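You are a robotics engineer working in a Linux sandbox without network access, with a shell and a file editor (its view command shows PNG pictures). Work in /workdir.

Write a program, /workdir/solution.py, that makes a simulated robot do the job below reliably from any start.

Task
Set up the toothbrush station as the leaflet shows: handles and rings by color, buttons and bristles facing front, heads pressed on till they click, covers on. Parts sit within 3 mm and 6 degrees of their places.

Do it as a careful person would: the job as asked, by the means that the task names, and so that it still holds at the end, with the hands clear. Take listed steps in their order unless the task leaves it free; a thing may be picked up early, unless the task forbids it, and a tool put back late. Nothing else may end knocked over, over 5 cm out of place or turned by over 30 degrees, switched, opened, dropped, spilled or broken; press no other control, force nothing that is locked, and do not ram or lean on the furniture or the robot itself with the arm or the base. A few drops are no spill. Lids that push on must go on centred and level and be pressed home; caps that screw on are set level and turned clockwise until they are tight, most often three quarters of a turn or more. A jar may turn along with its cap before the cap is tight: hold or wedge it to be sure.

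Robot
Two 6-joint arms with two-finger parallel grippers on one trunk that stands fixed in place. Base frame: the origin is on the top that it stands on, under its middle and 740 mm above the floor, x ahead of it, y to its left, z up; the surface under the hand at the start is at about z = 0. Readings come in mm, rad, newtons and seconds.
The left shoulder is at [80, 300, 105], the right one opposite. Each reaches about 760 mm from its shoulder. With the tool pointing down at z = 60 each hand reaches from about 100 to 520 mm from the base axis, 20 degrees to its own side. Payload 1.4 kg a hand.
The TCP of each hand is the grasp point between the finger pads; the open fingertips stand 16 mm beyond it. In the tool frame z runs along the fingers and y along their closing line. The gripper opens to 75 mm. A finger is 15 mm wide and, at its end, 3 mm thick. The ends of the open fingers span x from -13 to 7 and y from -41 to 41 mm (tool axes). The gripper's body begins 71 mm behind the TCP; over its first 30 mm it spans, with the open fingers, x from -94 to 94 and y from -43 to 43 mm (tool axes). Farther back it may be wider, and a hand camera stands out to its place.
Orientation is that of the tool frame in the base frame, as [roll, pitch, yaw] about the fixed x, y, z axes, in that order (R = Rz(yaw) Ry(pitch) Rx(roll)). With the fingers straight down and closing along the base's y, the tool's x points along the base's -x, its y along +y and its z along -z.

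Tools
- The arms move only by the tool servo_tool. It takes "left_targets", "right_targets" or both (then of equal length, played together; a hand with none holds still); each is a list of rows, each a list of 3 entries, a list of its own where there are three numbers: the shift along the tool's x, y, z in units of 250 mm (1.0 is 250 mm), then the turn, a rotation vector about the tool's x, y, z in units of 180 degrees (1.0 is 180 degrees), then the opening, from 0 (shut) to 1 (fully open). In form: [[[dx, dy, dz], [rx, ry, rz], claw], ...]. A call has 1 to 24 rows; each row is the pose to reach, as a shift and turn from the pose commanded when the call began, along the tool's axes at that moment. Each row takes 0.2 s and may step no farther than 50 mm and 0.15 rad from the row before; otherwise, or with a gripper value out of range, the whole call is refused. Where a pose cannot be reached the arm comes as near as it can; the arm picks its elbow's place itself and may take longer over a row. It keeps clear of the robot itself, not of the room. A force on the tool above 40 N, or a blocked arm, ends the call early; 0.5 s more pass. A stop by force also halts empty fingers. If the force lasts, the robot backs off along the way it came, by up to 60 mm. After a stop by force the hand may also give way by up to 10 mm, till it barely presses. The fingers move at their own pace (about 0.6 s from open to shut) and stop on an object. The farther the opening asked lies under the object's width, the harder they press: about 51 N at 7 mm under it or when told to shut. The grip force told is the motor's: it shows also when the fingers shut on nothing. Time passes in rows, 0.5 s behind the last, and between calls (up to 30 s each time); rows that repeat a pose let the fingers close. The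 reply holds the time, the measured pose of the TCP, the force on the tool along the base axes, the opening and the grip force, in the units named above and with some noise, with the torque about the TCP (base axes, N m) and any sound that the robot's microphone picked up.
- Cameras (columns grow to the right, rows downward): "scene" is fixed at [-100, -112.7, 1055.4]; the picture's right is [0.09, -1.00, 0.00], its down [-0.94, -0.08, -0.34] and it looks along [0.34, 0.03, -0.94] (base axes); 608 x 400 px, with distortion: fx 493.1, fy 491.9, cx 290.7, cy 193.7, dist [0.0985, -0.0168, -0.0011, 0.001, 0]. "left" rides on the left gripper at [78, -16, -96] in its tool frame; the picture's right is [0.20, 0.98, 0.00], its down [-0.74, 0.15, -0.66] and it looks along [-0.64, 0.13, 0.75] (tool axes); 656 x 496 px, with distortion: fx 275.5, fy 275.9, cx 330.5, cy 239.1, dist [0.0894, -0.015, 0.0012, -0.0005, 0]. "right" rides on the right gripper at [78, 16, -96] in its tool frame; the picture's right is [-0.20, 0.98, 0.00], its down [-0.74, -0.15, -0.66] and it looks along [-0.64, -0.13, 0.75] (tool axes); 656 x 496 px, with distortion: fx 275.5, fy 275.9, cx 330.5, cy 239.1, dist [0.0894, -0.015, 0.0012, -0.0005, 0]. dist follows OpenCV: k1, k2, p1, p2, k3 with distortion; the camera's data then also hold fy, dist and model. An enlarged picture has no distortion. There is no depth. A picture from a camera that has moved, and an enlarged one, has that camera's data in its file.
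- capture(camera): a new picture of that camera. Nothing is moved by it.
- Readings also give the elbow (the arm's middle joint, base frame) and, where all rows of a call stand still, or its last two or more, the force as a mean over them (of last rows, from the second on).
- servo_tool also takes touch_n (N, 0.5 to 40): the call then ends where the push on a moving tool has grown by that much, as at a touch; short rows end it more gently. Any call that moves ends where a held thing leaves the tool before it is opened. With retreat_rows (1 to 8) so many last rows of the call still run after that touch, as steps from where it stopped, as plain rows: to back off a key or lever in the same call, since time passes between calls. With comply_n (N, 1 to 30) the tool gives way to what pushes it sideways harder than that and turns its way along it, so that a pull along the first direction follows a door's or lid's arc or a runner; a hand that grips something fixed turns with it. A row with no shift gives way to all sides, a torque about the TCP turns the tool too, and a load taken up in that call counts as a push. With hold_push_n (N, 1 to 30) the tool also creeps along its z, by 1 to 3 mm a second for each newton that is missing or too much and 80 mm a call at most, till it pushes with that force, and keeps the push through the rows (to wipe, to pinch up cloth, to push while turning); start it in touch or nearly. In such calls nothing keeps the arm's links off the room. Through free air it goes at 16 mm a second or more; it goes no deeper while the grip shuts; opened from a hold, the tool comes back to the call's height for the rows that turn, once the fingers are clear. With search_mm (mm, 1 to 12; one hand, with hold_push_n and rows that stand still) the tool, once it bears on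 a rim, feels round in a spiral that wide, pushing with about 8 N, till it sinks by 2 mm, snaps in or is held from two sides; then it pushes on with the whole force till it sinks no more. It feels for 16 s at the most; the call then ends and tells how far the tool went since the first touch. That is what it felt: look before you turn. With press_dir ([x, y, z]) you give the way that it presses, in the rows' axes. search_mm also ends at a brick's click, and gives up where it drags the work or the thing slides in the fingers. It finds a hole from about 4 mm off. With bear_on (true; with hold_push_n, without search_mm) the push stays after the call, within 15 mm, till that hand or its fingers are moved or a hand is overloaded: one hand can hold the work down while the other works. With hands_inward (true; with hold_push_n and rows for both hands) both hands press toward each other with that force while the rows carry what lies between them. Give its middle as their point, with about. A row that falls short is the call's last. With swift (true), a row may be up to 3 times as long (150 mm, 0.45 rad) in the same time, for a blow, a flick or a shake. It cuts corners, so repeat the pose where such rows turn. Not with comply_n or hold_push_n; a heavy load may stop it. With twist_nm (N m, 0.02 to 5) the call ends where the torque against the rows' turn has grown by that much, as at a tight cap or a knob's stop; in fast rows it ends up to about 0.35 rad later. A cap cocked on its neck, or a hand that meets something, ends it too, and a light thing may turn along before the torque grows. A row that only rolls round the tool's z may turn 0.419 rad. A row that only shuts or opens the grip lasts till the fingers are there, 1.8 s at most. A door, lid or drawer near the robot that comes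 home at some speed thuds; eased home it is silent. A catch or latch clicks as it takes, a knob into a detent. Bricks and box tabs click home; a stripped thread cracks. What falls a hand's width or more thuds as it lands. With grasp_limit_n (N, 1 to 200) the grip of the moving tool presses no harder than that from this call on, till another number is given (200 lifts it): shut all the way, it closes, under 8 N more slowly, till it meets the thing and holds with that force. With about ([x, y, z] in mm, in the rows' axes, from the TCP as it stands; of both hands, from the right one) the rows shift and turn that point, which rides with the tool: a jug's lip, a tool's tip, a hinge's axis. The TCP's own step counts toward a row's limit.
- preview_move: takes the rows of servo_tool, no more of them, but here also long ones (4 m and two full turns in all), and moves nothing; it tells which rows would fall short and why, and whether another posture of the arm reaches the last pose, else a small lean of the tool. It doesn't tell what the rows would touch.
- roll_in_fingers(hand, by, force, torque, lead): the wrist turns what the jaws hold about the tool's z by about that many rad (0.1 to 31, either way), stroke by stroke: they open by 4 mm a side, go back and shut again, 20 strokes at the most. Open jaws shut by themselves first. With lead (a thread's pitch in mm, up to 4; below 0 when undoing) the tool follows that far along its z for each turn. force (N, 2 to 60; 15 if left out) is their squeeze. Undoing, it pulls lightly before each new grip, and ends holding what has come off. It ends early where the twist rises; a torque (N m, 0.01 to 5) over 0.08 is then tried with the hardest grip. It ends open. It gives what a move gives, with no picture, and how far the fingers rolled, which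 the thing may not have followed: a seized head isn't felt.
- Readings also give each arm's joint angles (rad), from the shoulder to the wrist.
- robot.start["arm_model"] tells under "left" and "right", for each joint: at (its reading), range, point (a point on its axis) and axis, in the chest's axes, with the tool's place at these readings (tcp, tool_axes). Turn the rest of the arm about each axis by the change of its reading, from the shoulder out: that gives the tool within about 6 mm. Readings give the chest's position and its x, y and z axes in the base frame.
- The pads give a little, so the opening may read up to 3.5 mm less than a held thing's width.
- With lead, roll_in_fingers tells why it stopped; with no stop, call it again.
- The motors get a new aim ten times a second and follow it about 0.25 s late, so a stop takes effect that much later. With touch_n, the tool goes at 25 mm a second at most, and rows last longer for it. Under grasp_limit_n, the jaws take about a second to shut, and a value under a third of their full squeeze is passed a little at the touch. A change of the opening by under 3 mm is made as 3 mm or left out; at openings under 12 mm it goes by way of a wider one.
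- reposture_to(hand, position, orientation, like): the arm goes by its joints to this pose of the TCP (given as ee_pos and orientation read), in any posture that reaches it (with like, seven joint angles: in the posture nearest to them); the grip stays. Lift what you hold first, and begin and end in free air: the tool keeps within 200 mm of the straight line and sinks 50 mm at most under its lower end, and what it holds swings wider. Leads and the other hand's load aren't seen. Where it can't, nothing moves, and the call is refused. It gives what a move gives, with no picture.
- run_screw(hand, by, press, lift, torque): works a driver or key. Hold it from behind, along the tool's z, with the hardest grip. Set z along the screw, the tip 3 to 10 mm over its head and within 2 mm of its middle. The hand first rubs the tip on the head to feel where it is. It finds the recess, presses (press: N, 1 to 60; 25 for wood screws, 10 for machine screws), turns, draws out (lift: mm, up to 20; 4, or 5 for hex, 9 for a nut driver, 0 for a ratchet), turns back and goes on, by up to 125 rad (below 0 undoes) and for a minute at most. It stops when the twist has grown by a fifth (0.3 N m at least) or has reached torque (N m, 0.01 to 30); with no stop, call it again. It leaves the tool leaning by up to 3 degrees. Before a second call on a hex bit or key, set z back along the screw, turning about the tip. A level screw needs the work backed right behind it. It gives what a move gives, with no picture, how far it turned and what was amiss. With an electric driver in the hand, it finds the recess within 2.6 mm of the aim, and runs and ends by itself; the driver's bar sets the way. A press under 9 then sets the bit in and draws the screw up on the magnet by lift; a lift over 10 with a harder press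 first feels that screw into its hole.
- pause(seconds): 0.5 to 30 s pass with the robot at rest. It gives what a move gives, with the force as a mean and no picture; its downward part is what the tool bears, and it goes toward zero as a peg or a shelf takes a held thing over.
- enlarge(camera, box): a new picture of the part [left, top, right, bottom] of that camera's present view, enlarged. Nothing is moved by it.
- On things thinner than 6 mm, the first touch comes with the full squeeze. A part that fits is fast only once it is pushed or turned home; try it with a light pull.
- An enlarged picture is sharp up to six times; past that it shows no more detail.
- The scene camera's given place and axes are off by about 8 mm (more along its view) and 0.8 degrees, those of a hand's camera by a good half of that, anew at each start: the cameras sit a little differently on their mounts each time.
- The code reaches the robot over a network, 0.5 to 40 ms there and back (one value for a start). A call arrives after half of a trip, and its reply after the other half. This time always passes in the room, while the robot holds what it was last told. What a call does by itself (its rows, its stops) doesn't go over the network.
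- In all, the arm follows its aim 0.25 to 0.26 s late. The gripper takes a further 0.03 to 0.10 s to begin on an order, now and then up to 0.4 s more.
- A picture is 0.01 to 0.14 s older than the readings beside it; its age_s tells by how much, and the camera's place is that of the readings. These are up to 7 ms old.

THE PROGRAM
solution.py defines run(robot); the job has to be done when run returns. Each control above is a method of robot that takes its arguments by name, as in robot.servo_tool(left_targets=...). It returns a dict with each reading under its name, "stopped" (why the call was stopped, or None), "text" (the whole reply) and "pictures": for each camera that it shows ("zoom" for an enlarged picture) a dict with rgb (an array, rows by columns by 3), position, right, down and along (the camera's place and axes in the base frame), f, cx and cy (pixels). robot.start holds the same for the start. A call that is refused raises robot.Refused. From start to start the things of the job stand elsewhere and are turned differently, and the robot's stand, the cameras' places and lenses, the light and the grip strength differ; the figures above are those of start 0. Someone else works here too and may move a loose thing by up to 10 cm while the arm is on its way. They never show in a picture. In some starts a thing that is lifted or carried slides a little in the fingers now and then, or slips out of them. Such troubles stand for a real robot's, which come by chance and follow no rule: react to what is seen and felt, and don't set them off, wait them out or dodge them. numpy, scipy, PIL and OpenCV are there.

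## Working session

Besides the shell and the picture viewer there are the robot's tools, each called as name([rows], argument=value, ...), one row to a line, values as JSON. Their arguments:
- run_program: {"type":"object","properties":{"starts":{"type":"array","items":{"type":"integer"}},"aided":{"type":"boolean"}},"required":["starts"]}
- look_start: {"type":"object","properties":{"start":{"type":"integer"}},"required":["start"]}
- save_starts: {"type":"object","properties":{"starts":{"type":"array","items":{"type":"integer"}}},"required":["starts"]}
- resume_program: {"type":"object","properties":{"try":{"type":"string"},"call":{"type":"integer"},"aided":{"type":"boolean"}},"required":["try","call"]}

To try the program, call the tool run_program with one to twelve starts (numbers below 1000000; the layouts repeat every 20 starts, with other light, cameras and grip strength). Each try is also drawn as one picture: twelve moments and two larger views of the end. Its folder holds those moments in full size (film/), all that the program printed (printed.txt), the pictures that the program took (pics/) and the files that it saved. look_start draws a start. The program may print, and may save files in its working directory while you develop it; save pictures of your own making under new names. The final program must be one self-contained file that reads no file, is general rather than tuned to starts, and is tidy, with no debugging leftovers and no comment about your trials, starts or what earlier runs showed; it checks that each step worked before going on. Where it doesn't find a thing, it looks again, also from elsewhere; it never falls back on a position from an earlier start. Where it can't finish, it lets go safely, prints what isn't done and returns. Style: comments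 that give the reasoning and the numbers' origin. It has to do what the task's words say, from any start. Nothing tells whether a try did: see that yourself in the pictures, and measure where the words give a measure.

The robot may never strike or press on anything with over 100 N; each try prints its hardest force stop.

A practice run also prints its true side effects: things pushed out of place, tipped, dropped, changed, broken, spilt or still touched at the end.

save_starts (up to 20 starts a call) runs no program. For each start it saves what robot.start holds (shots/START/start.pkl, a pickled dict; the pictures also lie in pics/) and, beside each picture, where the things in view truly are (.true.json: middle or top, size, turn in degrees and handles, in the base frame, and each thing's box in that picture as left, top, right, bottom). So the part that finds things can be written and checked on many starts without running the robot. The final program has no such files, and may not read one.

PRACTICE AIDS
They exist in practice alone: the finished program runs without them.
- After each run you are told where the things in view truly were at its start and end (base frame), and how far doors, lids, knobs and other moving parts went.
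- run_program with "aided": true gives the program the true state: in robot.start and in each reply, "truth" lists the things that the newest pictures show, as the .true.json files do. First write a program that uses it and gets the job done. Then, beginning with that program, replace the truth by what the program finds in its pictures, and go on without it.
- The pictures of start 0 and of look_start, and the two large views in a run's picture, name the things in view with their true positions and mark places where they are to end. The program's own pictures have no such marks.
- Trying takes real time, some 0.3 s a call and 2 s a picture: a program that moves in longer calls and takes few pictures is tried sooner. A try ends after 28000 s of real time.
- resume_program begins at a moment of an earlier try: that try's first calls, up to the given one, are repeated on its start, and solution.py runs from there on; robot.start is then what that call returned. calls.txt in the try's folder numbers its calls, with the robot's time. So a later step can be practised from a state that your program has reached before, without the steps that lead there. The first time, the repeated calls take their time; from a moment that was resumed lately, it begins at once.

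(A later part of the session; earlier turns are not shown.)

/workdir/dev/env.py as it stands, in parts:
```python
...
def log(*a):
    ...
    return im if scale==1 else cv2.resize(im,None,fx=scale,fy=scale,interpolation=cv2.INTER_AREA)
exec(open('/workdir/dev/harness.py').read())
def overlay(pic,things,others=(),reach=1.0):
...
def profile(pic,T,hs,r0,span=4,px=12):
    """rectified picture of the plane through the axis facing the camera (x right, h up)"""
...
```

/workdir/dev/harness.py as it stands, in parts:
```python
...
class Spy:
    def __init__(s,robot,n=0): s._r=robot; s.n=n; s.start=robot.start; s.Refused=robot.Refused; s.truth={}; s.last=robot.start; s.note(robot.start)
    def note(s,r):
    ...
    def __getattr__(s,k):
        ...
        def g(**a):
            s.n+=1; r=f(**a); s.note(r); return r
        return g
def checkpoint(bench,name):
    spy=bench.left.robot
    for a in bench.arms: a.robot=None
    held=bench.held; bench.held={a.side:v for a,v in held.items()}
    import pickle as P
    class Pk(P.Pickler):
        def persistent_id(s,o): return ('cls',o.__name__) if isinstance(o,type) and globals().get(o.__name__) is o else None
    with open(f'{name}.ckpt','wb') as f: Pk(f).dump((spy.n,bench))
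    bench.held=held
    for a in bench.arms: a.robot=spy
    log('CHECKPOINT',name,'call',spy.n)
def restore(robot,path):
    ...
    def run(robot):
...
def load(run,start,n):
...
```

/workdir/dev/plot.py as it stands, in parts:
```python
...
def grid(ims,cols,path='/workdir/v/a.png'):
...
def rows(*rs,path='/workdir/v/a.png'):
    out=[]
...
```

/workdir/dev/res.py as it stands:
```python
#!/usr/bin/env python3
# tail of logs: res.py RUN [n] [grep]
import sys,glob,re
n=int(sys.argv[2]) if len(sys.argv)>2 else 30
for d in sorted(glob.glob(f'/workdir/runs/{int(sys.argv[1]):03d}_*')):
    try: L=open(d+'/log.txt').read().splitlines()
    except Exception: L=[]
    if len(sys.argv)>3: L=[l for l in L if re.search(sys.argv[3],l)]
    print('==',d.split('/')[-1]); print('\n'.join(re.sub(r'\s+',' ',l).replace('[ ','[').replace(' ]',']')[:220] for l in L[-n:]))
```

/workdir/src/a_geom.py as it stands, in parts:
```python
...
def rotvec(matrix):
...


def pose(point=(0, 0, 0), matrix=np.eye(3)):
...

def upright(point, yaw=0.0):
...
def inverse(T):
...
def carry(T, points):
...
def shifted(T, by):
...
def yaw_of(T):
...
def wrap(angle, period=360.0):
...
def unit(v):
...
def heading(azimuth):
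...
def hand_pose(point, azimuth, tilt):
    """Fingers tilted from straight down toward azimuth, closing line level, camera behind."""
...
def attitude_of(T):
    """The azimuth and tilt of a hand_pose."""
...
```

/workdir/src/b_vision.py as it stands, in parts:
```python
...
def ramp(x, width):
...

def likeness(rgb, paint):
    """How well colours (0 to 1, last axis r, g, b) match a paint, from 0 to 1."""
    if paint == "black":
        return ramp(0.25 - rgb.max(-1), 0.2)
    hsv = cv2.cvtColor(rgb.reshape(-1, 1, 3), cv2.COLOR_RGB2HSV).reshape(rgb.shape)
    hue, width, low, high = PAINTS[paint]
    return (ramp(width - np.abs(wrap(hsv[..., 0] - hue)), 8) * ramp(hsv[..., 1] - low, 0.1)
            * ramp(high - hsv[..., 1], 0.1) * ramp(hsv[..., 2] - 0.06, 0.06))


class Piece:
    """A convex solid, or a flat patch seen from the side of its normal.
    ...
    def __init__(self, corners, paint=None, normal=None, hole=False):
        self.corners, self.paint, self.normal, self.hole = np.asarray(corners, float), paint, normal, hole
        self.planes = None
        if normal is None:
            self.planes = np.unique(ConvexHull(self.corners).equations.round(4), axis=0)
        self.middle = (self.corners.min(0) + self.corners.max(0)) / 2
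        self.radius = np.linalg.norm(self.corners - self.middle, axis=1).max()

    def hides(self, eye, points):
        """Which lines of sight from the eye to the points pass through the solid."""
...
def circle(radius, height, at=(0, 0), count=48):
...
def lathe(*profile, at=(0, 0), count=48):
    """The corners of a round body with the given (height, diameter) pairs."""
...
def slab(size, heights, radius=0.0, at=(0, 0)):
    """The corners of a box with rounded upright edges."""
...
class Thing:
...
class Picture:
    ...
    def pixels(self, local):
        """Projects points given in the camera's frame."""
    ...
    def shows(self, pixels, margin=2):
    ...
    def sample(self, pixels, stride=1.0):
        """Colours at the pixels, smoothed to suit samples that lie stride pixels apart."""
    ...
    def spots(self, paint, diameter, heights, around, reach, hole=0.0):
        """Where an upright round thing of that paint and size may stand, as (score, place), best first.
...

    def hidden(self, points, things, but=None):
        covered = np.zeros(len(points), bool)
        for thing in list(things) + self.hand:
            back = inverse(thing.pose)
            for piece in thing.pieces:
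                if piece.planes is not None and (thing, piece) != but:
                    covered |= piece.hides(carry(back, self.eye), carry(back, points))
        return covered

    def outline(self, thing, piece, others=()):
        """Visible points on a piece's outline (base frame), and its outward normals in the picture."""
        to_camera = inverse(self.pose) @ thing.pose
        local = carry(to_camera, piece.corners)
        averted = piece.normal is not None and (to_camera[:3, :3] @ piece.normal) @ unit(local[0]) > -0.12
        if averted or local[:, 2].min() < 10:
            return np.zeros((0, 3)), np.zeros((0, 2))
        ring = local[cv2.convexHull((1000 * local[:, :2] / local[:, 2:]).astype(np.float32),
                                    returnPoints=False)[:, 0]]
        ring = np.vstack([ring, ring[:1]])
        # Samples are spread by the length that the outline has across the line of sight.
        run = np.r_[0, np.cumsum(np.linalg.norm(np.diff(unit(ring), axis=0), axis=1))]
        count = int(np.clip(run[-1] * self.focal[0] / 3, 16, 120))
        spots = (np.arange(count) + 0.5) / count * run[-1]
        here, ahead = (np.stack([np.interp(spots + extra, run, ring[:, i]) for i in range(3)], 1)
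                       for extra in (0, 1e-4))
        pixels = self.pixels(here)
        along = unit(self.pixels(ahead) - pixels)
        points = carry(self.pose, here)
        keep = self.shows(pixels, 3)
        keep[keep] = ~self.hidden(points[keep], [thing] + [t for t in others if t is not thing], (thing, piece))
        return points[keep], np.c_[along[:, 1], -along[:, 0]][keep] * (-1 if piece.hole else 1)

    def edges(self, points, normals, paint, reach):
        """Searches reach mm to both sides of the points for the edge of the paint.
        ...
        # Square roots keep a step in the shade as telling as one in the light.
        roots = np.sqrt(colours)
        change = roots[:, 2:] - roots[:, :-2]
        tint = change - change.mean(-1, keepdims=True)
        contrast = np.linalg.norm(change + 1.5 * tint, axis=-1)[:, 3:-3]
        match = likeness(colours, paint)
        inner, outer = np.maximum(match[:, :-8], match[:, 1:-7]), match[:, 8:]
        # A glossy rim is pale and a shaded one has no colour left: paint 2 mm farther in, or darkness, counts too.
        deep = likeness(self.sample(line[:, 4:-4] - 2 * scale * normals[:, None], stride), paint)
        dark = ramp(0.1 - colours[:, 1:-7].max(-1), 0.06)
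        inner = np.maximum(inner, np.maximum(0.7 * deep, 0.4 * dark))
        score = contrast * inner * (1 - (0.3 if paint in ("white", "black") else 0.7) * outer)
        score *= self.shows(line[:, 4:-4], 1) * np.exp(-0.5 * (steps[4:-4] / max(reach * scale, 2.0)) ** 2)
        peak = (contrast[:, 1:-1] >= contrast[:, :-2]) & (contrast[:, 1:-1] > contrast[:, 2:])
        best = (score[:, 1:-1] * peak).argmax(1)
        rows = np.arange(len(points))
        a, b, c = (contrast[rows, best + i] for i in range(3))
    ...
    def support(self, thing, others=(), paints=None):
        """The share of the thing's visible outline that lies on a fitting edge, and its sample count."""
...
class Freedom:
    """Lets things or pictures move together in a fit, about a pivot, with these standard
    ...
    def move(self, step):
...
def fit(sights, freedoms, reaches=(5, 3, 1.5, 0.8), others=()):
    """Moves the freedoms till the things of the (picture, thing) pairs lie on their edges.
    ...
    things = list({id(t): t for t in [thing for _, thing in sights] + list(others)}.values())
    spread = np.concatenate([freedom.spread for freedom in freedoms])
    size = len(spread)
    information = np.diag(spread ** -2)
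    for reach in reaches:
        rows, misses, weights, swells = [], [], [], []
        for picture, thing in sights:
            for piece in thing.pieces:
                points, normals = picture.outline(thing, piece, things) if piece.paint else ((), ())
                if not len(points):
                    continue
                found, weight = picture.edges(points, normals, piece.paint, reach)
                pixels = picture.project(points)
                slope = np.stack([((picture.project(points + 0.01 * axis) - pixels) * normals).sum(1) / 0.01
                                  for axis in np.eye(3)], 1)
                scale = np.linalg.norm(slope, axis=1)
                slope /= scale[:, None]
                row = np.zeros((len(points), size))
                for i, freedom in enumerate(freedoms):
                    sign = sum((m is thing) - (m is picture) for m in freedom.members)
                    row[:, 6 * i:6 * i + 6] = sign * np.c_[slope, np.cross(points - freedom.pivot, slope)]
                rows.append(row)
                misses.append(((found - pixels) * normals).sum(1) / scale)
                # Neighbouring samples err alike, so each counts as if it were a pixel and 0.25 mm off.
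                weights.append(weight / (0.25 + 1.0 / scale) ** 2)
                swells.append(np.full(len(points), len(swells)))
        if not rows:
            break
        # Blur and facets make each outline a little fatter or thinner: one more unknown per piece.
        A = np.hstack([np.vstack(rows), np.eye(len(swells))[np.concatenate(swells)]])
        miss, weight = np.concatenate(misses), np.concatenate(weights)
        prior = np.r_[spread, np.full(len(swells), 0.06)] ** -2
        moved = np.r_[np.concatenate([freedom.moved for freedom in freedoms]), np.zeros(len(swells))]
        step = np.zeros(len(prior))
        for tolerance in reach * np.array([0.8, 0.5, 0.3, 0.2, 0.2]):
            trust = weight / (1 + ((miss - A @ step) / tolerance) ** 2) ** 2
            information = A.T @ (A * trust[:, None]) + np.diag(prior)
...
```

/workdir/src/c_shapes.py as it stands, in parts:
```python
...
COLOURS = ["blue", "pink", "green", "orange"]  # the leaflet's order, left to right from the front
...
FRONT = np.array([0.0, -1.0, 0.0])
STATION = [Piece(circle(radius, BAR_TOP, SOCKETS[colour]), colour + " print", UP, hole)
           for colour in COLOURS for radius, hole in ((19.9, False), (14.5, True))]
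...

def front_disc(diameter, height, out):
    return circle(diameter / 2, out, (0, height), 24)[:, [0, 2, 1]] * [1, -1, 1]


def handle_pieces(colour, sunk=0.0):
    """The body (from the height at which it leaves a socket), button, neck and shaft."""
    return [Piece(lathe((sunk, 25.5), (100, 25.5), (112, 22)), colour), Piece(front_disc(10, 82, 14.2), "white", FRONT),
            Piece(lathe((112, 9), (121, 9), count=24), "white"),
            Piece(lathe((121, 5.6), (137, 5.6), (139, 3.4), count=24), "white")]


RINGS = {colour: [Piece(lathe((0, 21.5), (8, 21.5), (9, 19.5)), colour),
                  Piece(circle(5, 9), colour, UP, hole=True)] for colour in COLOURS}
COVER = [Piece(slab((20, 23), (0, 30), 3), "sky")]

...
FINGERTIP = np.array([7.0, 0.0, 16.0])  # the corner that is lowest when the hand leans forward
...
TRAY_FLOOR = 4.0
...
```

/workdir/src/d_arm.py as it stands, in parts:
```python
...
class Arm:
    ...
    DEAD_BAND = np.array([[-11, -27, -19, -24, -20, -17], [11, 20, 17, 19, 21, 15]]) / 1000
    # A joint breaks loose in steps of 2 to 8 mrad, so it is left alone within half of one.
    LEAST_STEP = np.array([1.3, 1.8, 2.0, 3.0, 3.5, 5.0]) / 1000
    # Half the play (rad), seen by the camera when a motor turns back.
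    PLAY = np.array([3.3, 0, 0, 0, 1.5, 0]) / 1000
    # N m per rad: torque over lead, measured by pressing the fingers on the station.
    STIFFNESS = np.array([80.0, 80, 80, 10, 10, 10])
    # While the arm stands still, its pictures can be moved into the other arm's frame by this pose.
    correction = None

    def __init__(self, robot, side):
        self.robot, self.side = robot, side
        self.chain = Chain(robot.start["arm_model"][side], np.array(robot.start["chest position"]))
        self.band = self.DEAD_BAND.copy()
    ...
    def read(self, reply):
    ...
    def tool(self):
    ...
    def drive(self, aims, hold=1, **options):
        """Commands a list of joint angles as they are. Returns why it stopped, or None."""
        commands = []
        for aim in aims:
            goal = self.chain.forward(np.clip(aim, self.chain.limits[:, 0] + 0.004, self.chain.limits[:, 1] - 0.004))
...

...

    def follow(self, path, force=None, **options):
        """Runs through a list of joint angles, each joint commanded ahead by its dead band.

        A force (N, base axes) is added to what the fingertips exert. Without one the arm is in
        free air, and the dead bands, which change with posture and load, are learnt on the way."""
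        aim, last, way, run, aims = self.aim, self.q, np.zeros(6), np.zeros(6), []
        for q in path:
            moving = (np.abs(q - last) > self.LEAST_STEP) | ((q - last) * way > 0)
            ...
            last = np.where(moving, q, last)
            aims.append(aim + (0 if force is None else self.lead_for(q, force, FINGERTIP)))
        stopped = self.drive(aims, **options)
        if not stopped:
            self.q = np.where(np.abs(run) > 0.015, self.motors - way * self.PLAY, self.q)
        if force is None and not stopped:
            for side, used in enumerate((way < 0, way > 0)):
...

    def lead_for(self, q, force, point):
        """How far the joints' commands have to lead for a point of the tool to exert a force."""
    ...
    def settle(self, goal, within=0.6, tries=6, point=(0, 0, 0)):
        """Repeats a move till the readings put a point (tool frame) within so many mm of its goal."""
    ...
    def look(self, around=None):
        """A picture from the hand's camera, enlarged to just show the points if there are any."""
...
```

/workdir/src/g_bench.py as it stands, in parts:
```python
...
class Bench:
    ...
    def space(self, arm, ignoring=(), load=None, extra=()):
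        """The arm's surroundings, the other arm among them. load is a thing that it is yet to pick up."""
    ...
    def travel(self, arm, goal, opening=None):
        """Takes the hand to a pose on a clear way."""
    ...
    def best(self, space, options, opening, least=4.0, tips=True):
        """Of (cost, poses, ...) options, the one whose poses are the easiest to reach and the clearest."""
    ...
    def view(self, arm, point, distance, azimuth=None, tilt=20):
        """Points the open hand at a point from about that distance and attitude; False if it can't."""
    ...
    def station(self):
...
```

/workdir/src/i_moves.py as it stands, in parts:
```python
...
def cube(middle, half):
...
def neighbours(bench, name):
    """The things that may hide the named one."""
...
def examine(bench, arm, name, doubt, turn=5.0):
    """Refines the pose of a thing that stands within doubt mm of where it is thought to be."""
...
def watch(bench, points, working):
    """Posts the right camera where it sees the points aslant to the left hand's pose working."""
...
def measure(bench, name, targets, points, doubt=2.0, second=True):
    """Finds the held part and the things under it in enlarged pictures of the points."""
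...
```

View /workdir/v/a.png

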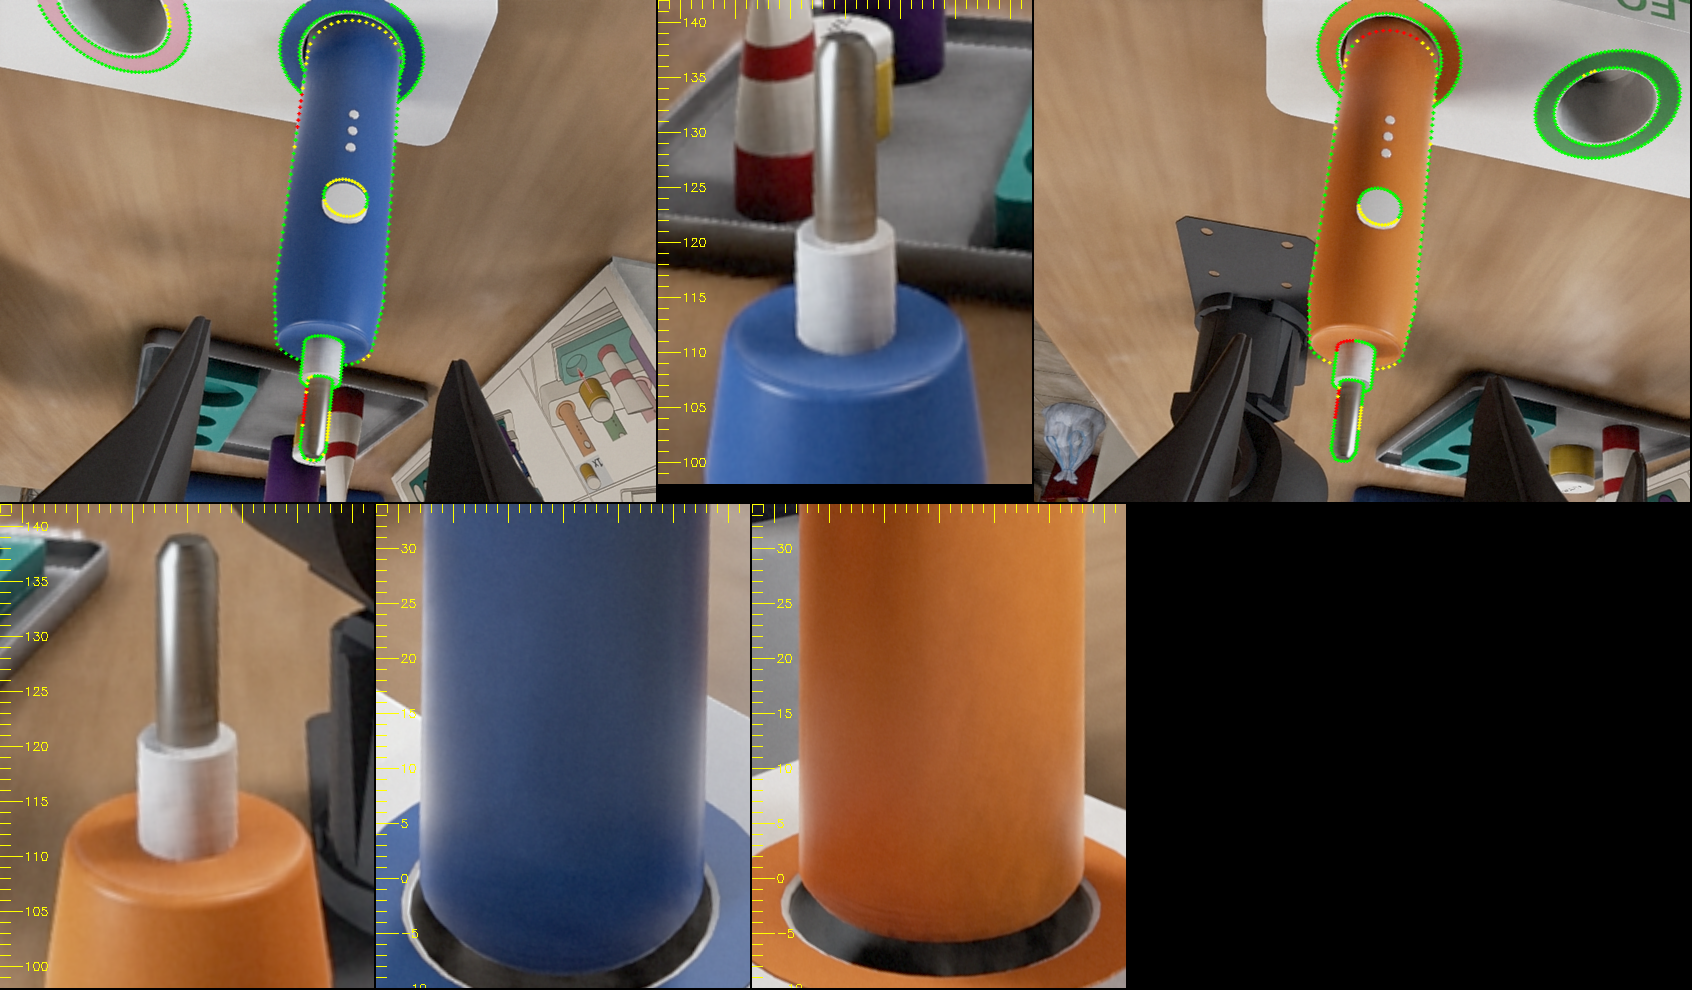

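```bash
cd /workdir; cat > dev/shape.py <<'E'
# shape calibration: shapefit(make, params, groups); group = dict(pics=[...], pose=T, fixed=[Thing...], make_args=(), sd=(shift,turn))
def shapefit(make,params,groups,reaches=(2,1.2,.8,.6),psd=1.0):
    names=list(params); p=np.array([params[k] for k in names],float); p0=p.copy()
    def mv(T,x,piv): return pose(piv+x[:3],rot(x[3:]))@pose(-piv)@T
    for reach in reaches:
        obs=[]; off=len(p); slots=[]
        for g in groups:
            g['thing']=Thing(make(dict(zip(names,p)),*g.get('args',())),g['pose']); allt=[g['thing']]+g.get('fixed',[])
            g['piv']=g['pose'][:3,3].copy(); g['o']=off; off+=6*(1+len(g['pics']))
            for k,pic in enumerate(g['pics']):
                for ti,t in enumerate(allt):
                    for pi,pc in enumerate(t.pieces):
                        if not pc.paint: continue
                        X,N=pic.outline(t,pc,allt+g.get('hide',[]))
                        if len(X):
                            f,w=pic.edges(X,N,pc.paint,reach); sc=pic.focal[0]/np.linalg.norm(X-pic.eye,axis=1)
                            ok=w>0.5
                            if ok.any(): obs.append((g,k,ti,pi,f[ok],N[ok]*(-1 if pc.hole else 1),1/(0.1*sc[ok]+0.5)))
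        def res(x):
            out=[(x[:len(p)]+p-p0)/psd]; P=dict(zip(names,p+x[:len(p)])); cache={}
            for g in groups:
                o=g['o']; s,t=g.get('sd',(5,2)); sd=np.r_[np.ones(3)*s,np.ones(3)*np.radians(t)]; out.append(x[o:o+6]/sd)
                out.append(x[o+6:o+6+6*len(g['pics'])]/np.tile([5,5,5,.02,.02,.02] if g.get('fixed') else [.3,.3,.3,.003,.003,.003],len(g['pics'])))
            for g,k,ti,pi,f,N,w in obs:
                o=g['o']; a=g.get('args',())
                if a not in cache: cache[a]=make(P,*a,corners=True)
                C=carry(mv(g['pose'],x[o:o+6],g['piv']),cache[a][pi]) if ti==0 else carry(g['fixed'][ti-1].pose,g['fixed'][ti-1].pieces[pi].corners)
                pic=g['pics'][k]; u=pic.pixels(carry(inverse(mv(pic.pose,x[o+6+6*k:o+12+6*k],g['piv'])),C))
                out.append(((u@N.T).max(0)-(f*N).sum(1))*w)
            return np.concatenate(out)
        r=least_squares(res,np.zeros(off),loss='cauchy',f_scale=1.5*reach,max_nfev=6,x_scale='jac',diff_step=None); x=r.x
        p+=x[:len(p)]
        for g in groups:
            o=g['o']; g['pose']=mv(g['pose'],x[o:o+6],g['piv'])
            for k,pic in enumerate(g['pics']): pic.pose=mv(pic.pose,x[o+6+6*k:o+12+6*k],g['piv'])
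    sd=np.sqrt(np.diag(np.linalg.pinv(r.jac.T@r.jac)))[:len(p)]
    print('  '.join(f'{k}={v:.2f}±{s:.2f}' for k,v,s in zip(names,p,sd)))
    P=dict(zip(names,p))
    for g in groups: g['thing']=Thing(make(P,*g.get('args',())),g['pose'])
    return P
def maker(f):
    def make(P,*a,corners=False):
        L=f(type('P',(),P),*a)
        return [np.asarray(l[0],float) for l in L] if corners else [Piece(*l) for l in L]
    return make
def ckpt(path): return restore(type('R',(),dict(start={},Refused=None))(),'/workdir/runs/'+path+'.ckpt')
E
echo "exec(open('/workdir/dev/shape.py').read())" >> dev/env.py
cat > dev/t.py <<'E'
exec(open('/workdir/dev/env.py').read())
from plot import *
b=ckpt('013_start0/two')
def disc(d,h,o): return front_disc(d,h,o)
@maker
def make(P,c):
    return [(lathe((0,P.d0),(P.h0,P.d),(P.h1,P.d),(P.h2,P.d2)),c),(np.vstack([disc(P.bd,P.bh,P.bo),disc(P.bd,P.bh,12.2)]),'white'),
      (lathe((P.h2,P.dn),(P.h3,P.dn),count=24),'white'),(lathe((P.h3,P.ds),(P.h4,P.ds),(140,P.dt),count=24),'white')]
P=dict(d0=23,h0=2,d=25.8,h1=101,h2=113,d2=21.5,bd=10,bh=83,bo=14.2,dn=9,h3=122,ds=5.6,h4=138,dt=3.4)
G=[]
hole=lambda st:[Thing([Piece(slab((80,80),(0,35.5),at=(x,38-54))) for x in (-96,96)],st.pose)]
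for ns,c,h in (((102,),'blue',-24),((151,),'orange',-24),((91,92),'blue',2),((140,141),'orange',2),((75,76),'blue',1.5),((124,125),'orange',4),((67,68),'blue',23),((116,117),'orange',22)):
    st=Thing(STATION,b.station.pose); pics=[load(13,0,n) for n in ns]
    T=st.pose@pose(SOCKETS[c]+h*UP); th=Thing(make(P,c),T)
    for p in pics: fit([(p,st)],[Freedom(p,8,.3,carry(st.pose,SOCKETS[c]))],(10,8,5,3,1.5,.8),[th])
    fit([(p,th) for p in pics],[Freedom(th,2,1)],(5,3,1.5,.8),[st])
    G.append(dict(pics=pics,pose=th.pose,fixed=[st],args=(c,),sd=((.5,.5,.1),(.1,.1,2)) if h<0 else (3,1)))
    if h<0: G[-1]['pose']=st.pose@pose(SOCKETS[c]+h*UP)
P=shapefit(make,P,G)
for g in G: print((inverse(b.station.pose)@g['pose'])[:3,3],[p.support(g['thing'],g['fixed']) for p in g['pics']])
rows([overlay(g['pics'][0],[g['thing']]+g['fixed']) for g in G[1:4]])
E
time python dev/t.py
```

```text
d0=23.01±0.32  h0=1.72±0.14  d=25.91±0.05  h1=103.22±0.43  h2=112.66±0.19  d2=21.28±0.26  bd=10.42±0.14  bh=82.99±0.30  bo=13.77±0.31  dn=9.13±0.07  h3=121.77±0.18  ds=5.72±0.08  h4=138.28±0.19  dt=1.38±1.03
[-96.37  37.21  11.99] [(0.84860759973526, 228)]
[95.43 37.91 11.72] [(0.8013578057289124, 223)]
[-96.18  38.05  36.86] [(0.5953566381603619, 43), (0.48936170212765956, 47)]
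[96.76 37.03 37.26] [(0.8295206879753958, 43), (1.0, 45)]
[-95.61  39.66  35.59] [(0.6590909090909091, 44), (0.40086407618413294, 47)]
[94.12 37.67 39.45] [(0.7824510539140676, 39), (0.9767441860465116, 43)]
[-95.7   43.79  57.04] [(0.37037037037037035, 27), (0.43333333333333335, 30)]
[95.58 36.45 57.96] [(0.4553163958621807, 28), (1.0, 27)]
real	0m25.635s
user	0m29.133s
sys	0m0.206s
```

View /workdir/v/a.png

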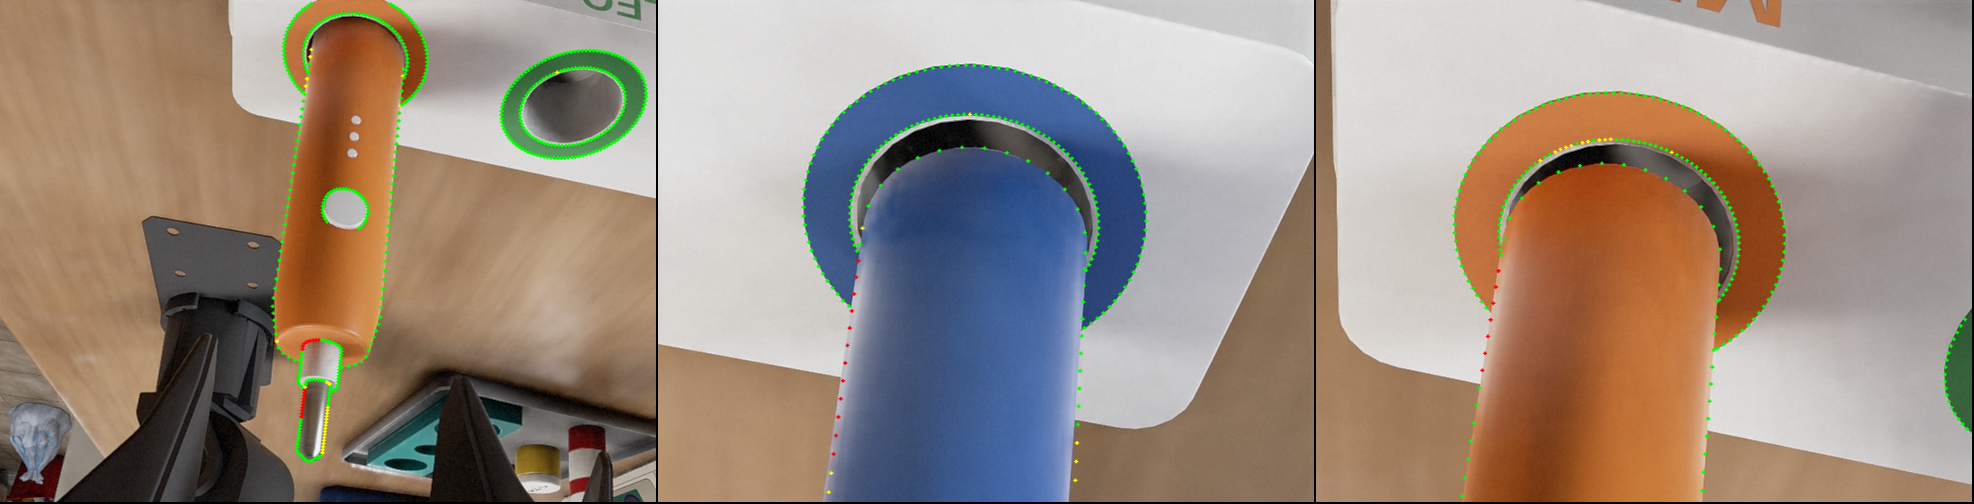

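```bash
cd /workdir; python - <<'E'
p='/workdir/src/b_vision.py'; s=open(p).read()
s=s.replace('''def likeness(rgb, paint):
    """How well colours (0 to 1, last axis r, g, b) match a paint, from 0 to 1."""''','''def likeness(rgb, paint, fade=1.0):
    """How well colours (0 to 1, last axis r, g, b) match a paint, which may have faded, from 0 to 1."""''')
s=s.replace("ramp(hsv[..., 1] - low, 0.1)","ramp(hsv[..., 1] - low * fade, 0.1)")
s=s.replace("deep = likeness(self.sample(line[:, 4:-4] - 2 * scale * normals[:, None], stride), paint)","deep = likeness(self.sample(line[:, 4:-4] - 2 * scale * normals[:, None], stride), paint, 0.3)")
s=s.replace("count = int(np.clip(run[-1] * self.focal[0] / 3, 16, 120))","count = int(np.clip(run[-1] * self.focal[0] / 3, 16, 600))")
s=s.replace("        keep = self.shows(pixels, 3)\n","        keep = self.shows(pixels, 3)\n        keep &= np.arange(count) % (keep.sum() // 130 + 1) == 0\n")
open(p,'w').write(s)
p='/workdir/src/c_shapes.py'; s=open(p).read()
a=s.index("def front_disc"); b=s.index("RINGS = ")
s=s[:a]+'''def front_disc(diameter, height, out):
    return circle(diameter / 2, out, (0, height), 24)[:, [0, 2, 1]] * [1, -1, 1]


def handle_pieces(colour, sunk=0.0):
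    """The body (from the height at which it leaves a socket), button, neck and shaft."""
    foot = [(sunk, 25.9)] if sunk else [(0, 23), (1.7, 25.9)]
    return [Piece(lathe(*foot, (103, 25.9), (112.7, 21.3)), colour),
            Piece(np.vstack([front_disc(10.4, 83, out) for out in (12.2, 13.8)]), "white"),
            Piece(lathe((112.7, 9.1), (121.8, 9.1), count=24), "white"),
            Piece(lathe((121.8, 5.7), (138.3, 5.7), (140, 2), count=24), "white")]


'''+s[b:]
open(p,'w').write(s)
E
ls runs/007_start14/pics | grep png | tr '\n' ' '; cat > dev/t.py <<'E'
exec(open('/workdir/dev/env.py').read())
from plot import *
st,D,_=pickle.load(open('/workdir/runs/007_start14/data.pkl','rb'))
ims=[]
for i,(h,r,p,t) in enumerate(D):
    im=cv2.resize(np.asarray(p['rgb'])[...,::-1],(262,198),interpolation=cv2.INTER_AREA)[::-1,::-1].copy(); cv2.putText(im,str(i),(5,20),0,.6,(0,255,255)); ims.append(im)
grid(ims,7); print(len(ims))
E
python dev/t.py
```

```text
000_left.png 000_right.png 000_scene.png 097_right.png 098_zoom.png 099_zoom.png 100_zoom.png 101_zoom.png 103_right.png 104_zoom.png 105_zoom.png 111_left.png 112_zoom.png 113_zoom.png 114_zoom.png 115_zoom.png 116_zoom.png 14
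```

View /workdir/v/a.png

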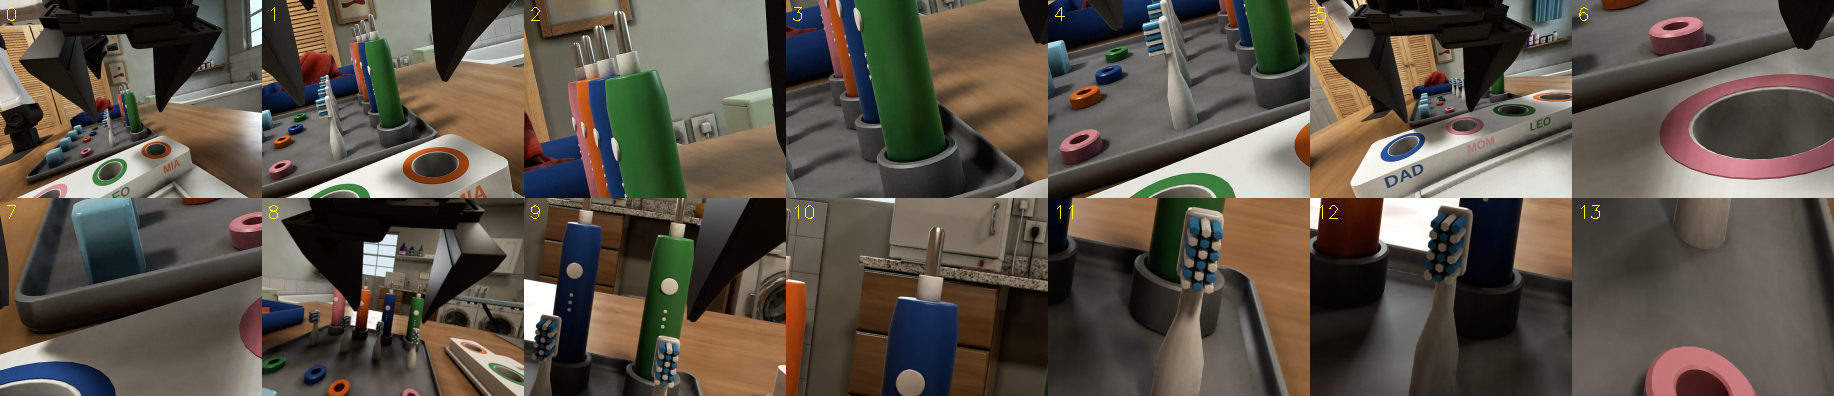

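```bash
cd /workdir; cat > dev/t.py <<'E'
exec(open('/workdir/dev/env.py').read())
from plot import *
st,D,_=pickle.load(open('/workdir/runs/007_start14/data.pkl','rb'))
g=lambda i:(np.asarray(D[i][2]['rgb'])[...,::-1][::-1,::-1]/255.)**0.7*255
rows([cv2.resize(g(11)[:280,260:480],None,fx=2,fy=2).astype(np.uint8),cv2.resize(g(4)[:330,200:420],None,fx=1.7,fy=1.7).astype(np.uint8),cv2.resize(g(7)[:260,150:420],None,fx=1.7,fy=1.7).astype(np.uint8)])
E
python dev/t.py && echo ok
```

```text
ok
```

View /workdir/v/a.png

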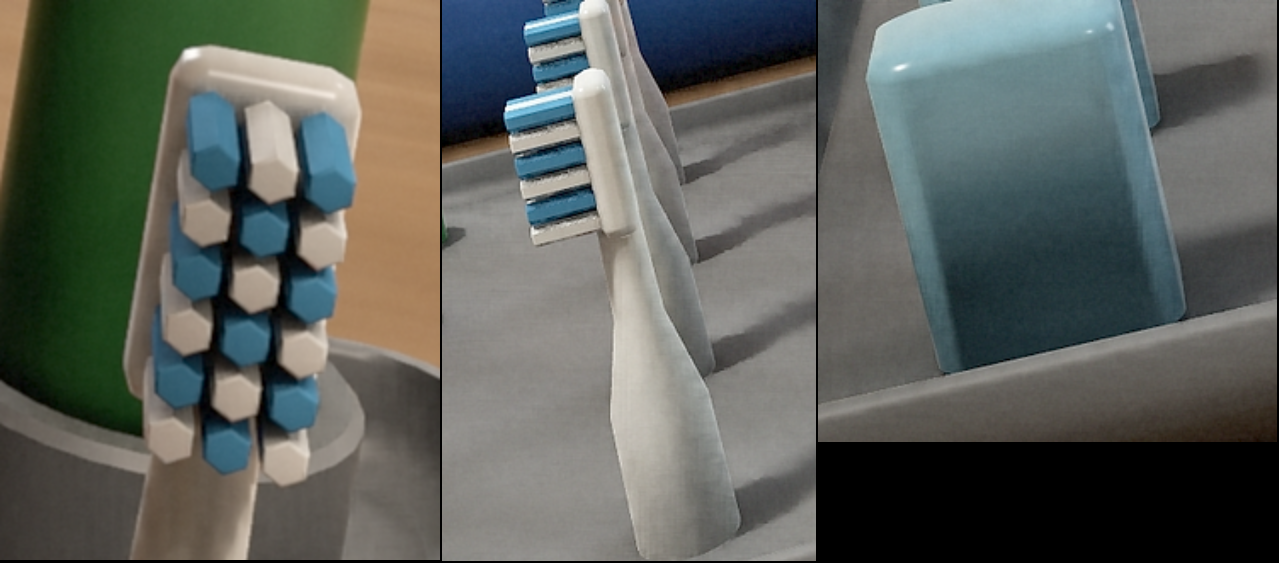

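```bash
cd /workdir; python - <<'E'
p='/workdir/src/b_vision.py'; s=open(p).read()
s=s.replace("        self.radius = np.linalg.norm(self.corners - self.middle, axis=1).max()\n","        self.radius = np.linalg.norm(self.corners - self.middle, axis=1).max()\n        self.width = np.median(np.ptp(self.corners, axis=0))\n")
s=s.replace('''                points, normals = picture.outline(thing, piece, things) if piece.paint else ((), ())
''','''                # A search that is wider than a piece would mistake it for its neighbours.
                usable = piece.paint and piece.width > 1.5 * reach
                points, normals = picture.outline(thing, piece, things) if usable else ((), ())
''')
s=s.replace("        if not rows:\n            break\n","        if not rows:\n            continue\n")
old=s[s.index("    def hidden(self, points"):s.index("    def outline(self")]
new='''    def hidden(self, points, things, but=None):
        covered = np.zeros(len(points), bool)
        for thing in list(things) + self.hand:
            back = inverse(thing.pose)
            eye, local = carry(back, self.eye), carry(back, points)
            solids = [piece for piece in thing.pieces if piece.planes is not None and (thing, piece) != but]
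            if solids and len(points):
                middles = np.array([piece.middle for piece in solids]) - eye
                misses = (middles ** 2).sum(1) - (unit(local - eye) @ middles.T).max(0) ** 2
                for piece, miss in zip(solids, misses):
                    if miss < piece.radius ** 2:
                        covered |= piece.hides(eye, local)
        return covered

'''
s=s.replace(old,new)
open(p,'w').write(s)
p='/workdir/src/c_shapes.py'; s=open(p).read()
s=s.replace('''COVER = [''','''# The brush head: socket, stem, plate, and 6 rows of 3 tufts, blue and white in turn.
HEAD = [Piece(lathe((0, 14), (18, 14), (32, 7), count=24), "white"), Piece(lathe((32, 7), (44, 6), count=24), "white"),
        Piece(slab((12, 5), (44, 66), 1.5, at=(0, 1)), "white")]
HEAD += [Piece(lathe((1.5, 3.3), (10.5, 3.3), at=(62.8 - 3.22 * row, 3.6 * column), count=6)[:, [1, 2, 0]] * [1, -1, 1],
               "tuft" if (row + column) % 2 else None) for row in range(6) for column in (-1, 0, 1)]
COVER = [''')
open(p,'w').write(s)
p='/workdir/src/d_arm.py'; s=open(p).read()
s=s.replace("    correction = None\n\n    def __init__","    correction = None\n    lead = np.zeros(6)  # the part of the joints' commands that exerts a force\n\n    def __init__")
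s=s.replace('''        commands = []
        for aim in aims:''','''        commands, self.lead = [], np.zeros(6)
        for aim in aims:''')
s=s.replace("def follow(self, path, force=None, **options):","def follow(self, path, force=None, point=FINGERTIP, **options):")
s=s.replace('''        A force (N, base axes) is added to what the fingertips exert. Without one the arm is in
        free air, and the dead bands, which change with posture and load, are learnt on the way."""
        aim, last, way, run, aims = self.aim, self.q, np.zeros(6), np.zeros(6), []
        for q in path:''','''        By the end, a point of the tool exerts the force (N, base axes). Without one the arm is in
        free air, and the dead bands, which change with posture and load, are learnt on the way."""
        aim, last, way, run, aims = self.aim - self.lead, self.q, np.zeros(6), np.zeros(6), []
        lead = np.zeros(6) if force is None else self.lead_for(path[-1], force, point)
        for q, pushing in zip(path, np.linspace(self.lead, lead, len(path) + 1)[1:]):''')
s=s.replace("aims.append(aim + (0 if force is None else self.lead_for(q, force, FINGERTIP)))","aims.append(aim + pushing)")
s=s.replace('''        if not stopped:
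            self.q = np.where(np.abs(run)''','''        if not stopped:
            self.lead = lead
            self.q = np.where(np.abs(run)''')
open(p,'w').write(s)
p='/workdir/dev/harness.py'; s=open(p).read()
s=s.replace("s.n+=1; r=f(**a); s.note(r); return r","s.n+=1; t=time.time(); r=f(**a); s.note(r); c=s.cost.setdefault(k,[0,0]); c[0]+=1; c[1]+=time.time()-t; return r")
s=s.replace("s.truth={};","s.truth={}; s.cost={};")
s=s.replace("log('CHECKPOINT',name,'call',spy.n)","log('CHECKPOINT',name,'call',spy.n,'clock',spy.last.get('clock'),{k:(v[0],round(v[1])) for k,v in spy.cost.items()},'cpu',round(time.process_time()))")
open(p,'w').write(s)
E
cat >> src/i_moves.py <<'E'


def find(picture, pieces, paint, diameter, heights, around, reach, yaws=(-90,), hole=0.0, ahead=0.0, others=(), floor=TRAY_FLOOR):
    """The things of one kind that stand upright near a place, the best fitting first."""
    found = []
    for score, place in picture.spots(paint, diameter, np.add(heights, floor), around, reach, hole)[:7]:
        tries = []
        for yaw in yaws:
            thing = Thing(pieces, upright(place + floor * UP, yaw) @ pose(-ahead * FRONT))
            fit([(picture, thing)], [Freedom(thing, (6, 6, 1.5), (0.5, 0.5, 15))], (6, 4, 2.5, 1.5, 1, 0.8), others)
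            tries.append((picture.support(thing, others)[0], thing))
        share, thing = max(tries, key=lambda attempt: attempt[0])
        log('  find',paint,round(score,2),round(share,2),thing.pose[:3,3],round(yaw_of(thing.pose)))
        if share > 0.5:
            found.append((share, thing))
    return [thing for _, thing in sorted(found, key=lambda entry: -entry[0])]


def tip_grip(short, height, turn, tilt):
    """A grip from a part's front, with the fingertips short of its axis and above its foot by so much."""
    return hand_pose(height * UP - short * heading(90 + turn), 90 + turn, tilt) @ pose(-FINGERTIP)
E
cat > solution.py <<'E'
exec(open('/workdir/dev/env.py').read())
@guarded
def run(robot):
    bench=restore(robot,'/workdir/runs/013_start0/two.ckpt')
    L,R=bench.arms; spy=L.robot; T=bench.things
    T['station'].pieces=STATION
    for c in COLOURS: T[c+' handle'].pieces=handle_pieces(c,26 if c in('blue','orange') else 20)
    def tr(name,near=None):
        t=[t for t in spy.seen if name in t['name']]
        if near is not None: t.sort(key=lambda t:np.linalg.norm(np.array(t['centre'])-near))
        return t and [t[0][k] for k in('centre','yaw','tilt')]
    bench.view(L,np.array([280,190,20.]),130,-10,15); p=L.look()
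    for c in COLOURS:
        f=find(p,RINGS[c],c,21.5,(0,9),(280,190),200,hole=10)
        if f: T[c+' ring']=f[0]
    for i,f in enumerate(find(p,COVER,'sky',24,(0,30),(280,190),200,yaws=(0,45,90,135))): T['cover %d'%i]=f
    for i,f in enumerate(find(p,HEAD,'tuft',11,(46,64),(280,190),200,ahead=7)): T['head %d'%i]=f
    del T['brush zone']
    handle=T['blue handle']
    def pick(name,short,height,seat,width,rise):
        thing=T[name]; opts=[]
        for tilt in (30,35,25,40,45):
            for turn in (0,10,-10,20,-20) if 'ring' in name else (0,):
                g=tip_grip(short,height,turn,tilt)
                opts.append((abs(tilt-30)/30+abs(turn)/25,[thing.pose@g,shifted(thing.pose@g,50*UP),seat()@g,shifted(seat()@g,rise*UP)],g))
        c=bench.best(bench.space(L,[name]),opts,width+16,tips=False); grip=c[2]; log(name,c[0],attitude_of(grip))
        bench.travel(L,thing.pose@grip@pose([0,0,-70]),width+20)
        examine(bench,L,name,7)
        L.move(thing.pose@grip@pose([0,0,-8]),step=15)
        examine(bench,L,name,3); log(tr(name.split()[-1 if 'ring' in name else 0],thing.pose[:3,3]))
        L.settle(thing.pose@grip,0.8,3); log('settled',(thing.pose@grip)[:3,3]-L.tool[:3,3],np.degrees(gap(thing.pose@grip,L.tool)[1]))
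        L.grip(0); log('opening',L.opening,L.reply['left_gripper_force'])
        bench.held[L]=name,inverse(L.tool)@thing.pose
        L.move(shifted(L.tool,35*UP),step=8); log('lifted',L.opening,L.force)
        thing.pose=L.tool@bench.held[L][1]
        examine(bench,L,name,3); bench.held[L]=name,inverse(L.tool)@thing.pose
        return thing,grip
    def show():
        bench.travel(R,hand_pose([270,-180,120],85,55),75)
        bench.travel(L,hand_pose([260,30,260],-95,65))
        R.look(cube(carry(L.tool,[0,0,10]),25))
        bench.travel(R,RIGHT_PARK)
    def hover(name,thing,grip,seat,entry,targets,half):
        pts=cube(carry(seat(),[0,0,entry]),np.array([14,14,half]))
        watch(bench,pts,seat()@grip)
        goal=lambda h: shifted(seat(),h*UP)@inverse(bench.held[L][1])
        bench.travel(L,goal(entry+18))
        for h,d in ((18,4),(3,2),(2,1.5)):
            if h<18: L.settle(goal(entry+h),0.6,3,point=bench.held[L][1][:3,3])
            measure(bench,name,targets,pts+(6*UP if h==18 else 0),d)
            rel=inverse(seat())@thing.pose
            log('rel',rel[:3,3],np.degrees(rotvec(rel[:3,:3])),tr('blue brush'))
        return goal,pts
    def state(tag,seat): rel=inverse(seat())@L.tool@bench.held[L][1]; log(tag,rel[:3,3],np.degrees(rotvec(rel[:3,:3])),L.force,L.reply.get('sound'),L.reply.get('sounds'))
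    def release(name,thing,width):
        L.drive([L.motors]); L.grip(width+14)
        thing.pose=L.tool@bench.held.pop(L)[1]
        L.move(L.tool@pose([0,0,-60]),step=15)
        examine(bench,L,name,3); rel=inverse(handle.pose)@thing.pose
        log('END',rel[:3,3],np.degrees(rotvec(rel[:3,:3])),tr('blue brush'),tr(name.split()[-1 if 'ring' in name else 0],thing.pose[:3,3]))
    seat=lambda: handle.pose@pose(112.7*UP)
    thing,grip=pick('blue ring',3,1.8,seat,21.5,45)
    goal,pts=hover('blue ring',thing,grip,seat,27.3,['blue handle'],22)
    for h in (20,12,7,2,-2,-6): L.move(goal(h),step=3); state('down %d'%h,seat)
    release('blue ring',thing,21.5); checkpoint(bench,'ring')
    seat=lambda: handle.pose@pose(121.8*UP)
    name=min((k for k in T if k.startswith('head')),key=lambda k:abs(T[k].pose[1,3]-160))
    thing,grip=pick(name,2,4,seat,14,40); show()
    goal,pts=hover(name,thing,grip,seat,18.2,['blue handle','blue ring'],22)
    for h in (14,10,6,2,-1): L.move(goal(h),step=2); state('down %d'%h,seat)
    for F in (5,10,15,20,25,30):
        L.move(goal(-1),step=0.5,force=-F*UP,point=bench.held[L][1][:3,3]); state('press %d'%F,seat); log(L.reply['text'][-150:])
        if 'click' in L.reply['text']: break
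    L.look(pts); R.look(pts); log(list(L.reply))
    release(name,thing,14); checkpoint(bench,'head')
    head=thing; hname=name
    name=min((k for k in T if k.startswith('cover')),key=lambda k:abs(T[k].pose[1,3]-160))
    T[name].pose=upright(T[name].pose[:3,3],-90+wrap(yaw_of(T[name].pose)+90,180))
    seat=lambda: head.pose@pose([0,-3.5,38])
    thing,grip=pick(name,2,10,seat,20,45); show()
    goal,pts=hover(name,thing,grip,seat,28,[hname],26)
    for h in (24,18,12,6,2,-2,-6): L.move(goal(h),step=2); state('down %d'%h,seat)
    for F in (5,10):
        L.move(goal(-6),step=0.5,force=-F*UP,point=bench.held[L][1][:3,3]); state('press %d'%F,seat)
    L.look(pts); R.look(pts)
    release(name,thing,20); checkpoint(bench,'cover')
E
python -c "exec(open('/workdir/solution.py').read())"
```

```text
(no output)
```

resume_program(try="013_start0", call=151, aided=true)

```text
start 0: the program ran to its end; ended at 217 s after 2 calls; force stops 0; side effects: none; picture: runs/014_start0/film.png
truly, at the start (base frame, mm): toothbrush station middle [306.0, -97.0, 18.0], turned -84.0 degrees; drip insert middle [236.0, -435.0, 12.0], turned -101.0 degrees; rinsing tumbler middle [318.0, -518.0, 40.0], turned -101.0 degrees; travel toothpaste middle [345.0, -385.0, 47.0], turned -101.0 degrees; floss pot middle [332.0, -450.0, 21.0], turned -101.0 degrees; blue brush handle middle [403.0, 160.0, 74.0], turned -90.0 degrees; blue name ring middle [282.0, 220.0, 9.0], turned -90.0 degrees; bristle cover middle [222.0, 265.0, 19.0], turned 28.0 degrees; pink brush handle middle [403.0, 280.0, 74.0], turned -90.0 degrees; pink name ring middle [282.0, 100.0, 9.0], turned -90.0 degrees; bristle cover middle [225.0, 220.0, 19.0], turned -90.0 degrees; green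 brush handle middle [403.0, 100.0, 74.0], turned -90.0 degrees; green name ring middle [282.0, 280.0, 9.0], turned -90.0 degrees; bristle cover middle [225.0, 160.0, 19.0], turned -90.0 degrees; orange brush handle middle [403.0, 220.0, 74.0], turned -90.0 degrees; orange name ring middle [282.0, 160.0, 9.0], turned -90.0 degrees
truly, at the end (base frame, mm): toothbrush station middle [209.0, -20.0, 18.0], turned 179.0 degrees; drip insert middle [236.0, -435.0, 12.0], turned -101.0 degrees; rinsing tumbler middle [318.0, -518.0, 40.0], turned -101.0 degrees; travel toothpaste middle [345.0, -385.0, 47.0], turned -101.0 degrees; floss pot middle [332.0, -450.0, 21.0], turned -101.0 degrees; blue brush handle middle [304.0, -61.0, 82.0], turned 177.0 degrees; blue name ring middle [282.0, 220.0, 9.0], turned -90.0 degrees; bristle cover middle [222.0, 265.0, 19.0], turned 28.0 degrees; pink brush handle middle [403.0, 280.0, 74.0], turned -90.0 degrees; pink name ring middle [282.0, 100.0, 9.0], turned -90.0 degrees; bristle cover middle [225.0, 220.0, 19.0], turned -90.0 degrees; green brush handle middle [403.0, 100.0, 74.0], turned -90.0 degrees; green name ring middle [282.0, 280.0, 9.0], turned -90.0 degrees; bristle cover middle [225.0, 160.0, 19.0], turned -90.0 degrees; orange brush handle middle [113.0, -57.0, 82.0], turned 177.0 degrees; orange name ring middle [282.0, 160.0, 9.0], turned -90.0 degrees
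^^^^^^^^^^^^^^^^^^^^^^^^^^^^^^^^^^^^^^^^
  File "/workdir/src/b_vision.py", line 140, in spots
    outside += [[0, 0, heights[1]]] * 4 * (heights[0] == heights[1])
               ~~~~~~~~~~~~~~~~~~~~~~~~~^~~~~~~~~~~~~~~~~~~~~~~~~~~~
TypeError: can't multiply sequence by non-int of type 'numpy.bool'
```

```bash
cd /workdir; python dev/res.py 14 130
```

```text
== 014_start0
Traceback (most recent call last):
 File "<string>", line 35, in run
 File "solution.py", line 14, in run
 f=find(p,RINGS[c],c,21.5,(0,9),(280,190),200,hole=10)
 File "/workdir/src/i_moves.py", line 102, in find
 for score, place in picture.spots(paint, diameter, np.add(heights, floor), around, reach, hole)[:7]:
 ~~~~~~~~~~~~~^^^^^^^^^^^^^^^^^^^^^^^^^^^^^^^^^^^^^^^^^^^^^^^^^^^^^^^^^^^^^^
 File "/workdir/src/b_vision.py", line 140, in spots
 outside += [[0, 0, heights[1]]] * 4 * (heights[0] == heights[1])
 ~~~~~~~~~~~~~~~~~~~~~~~~~^~~~~~~~~~~~~~~~~~~~~~~~~~~~
TypeError: can't multiply sequence by non-int of type 'numpy.bool'
```

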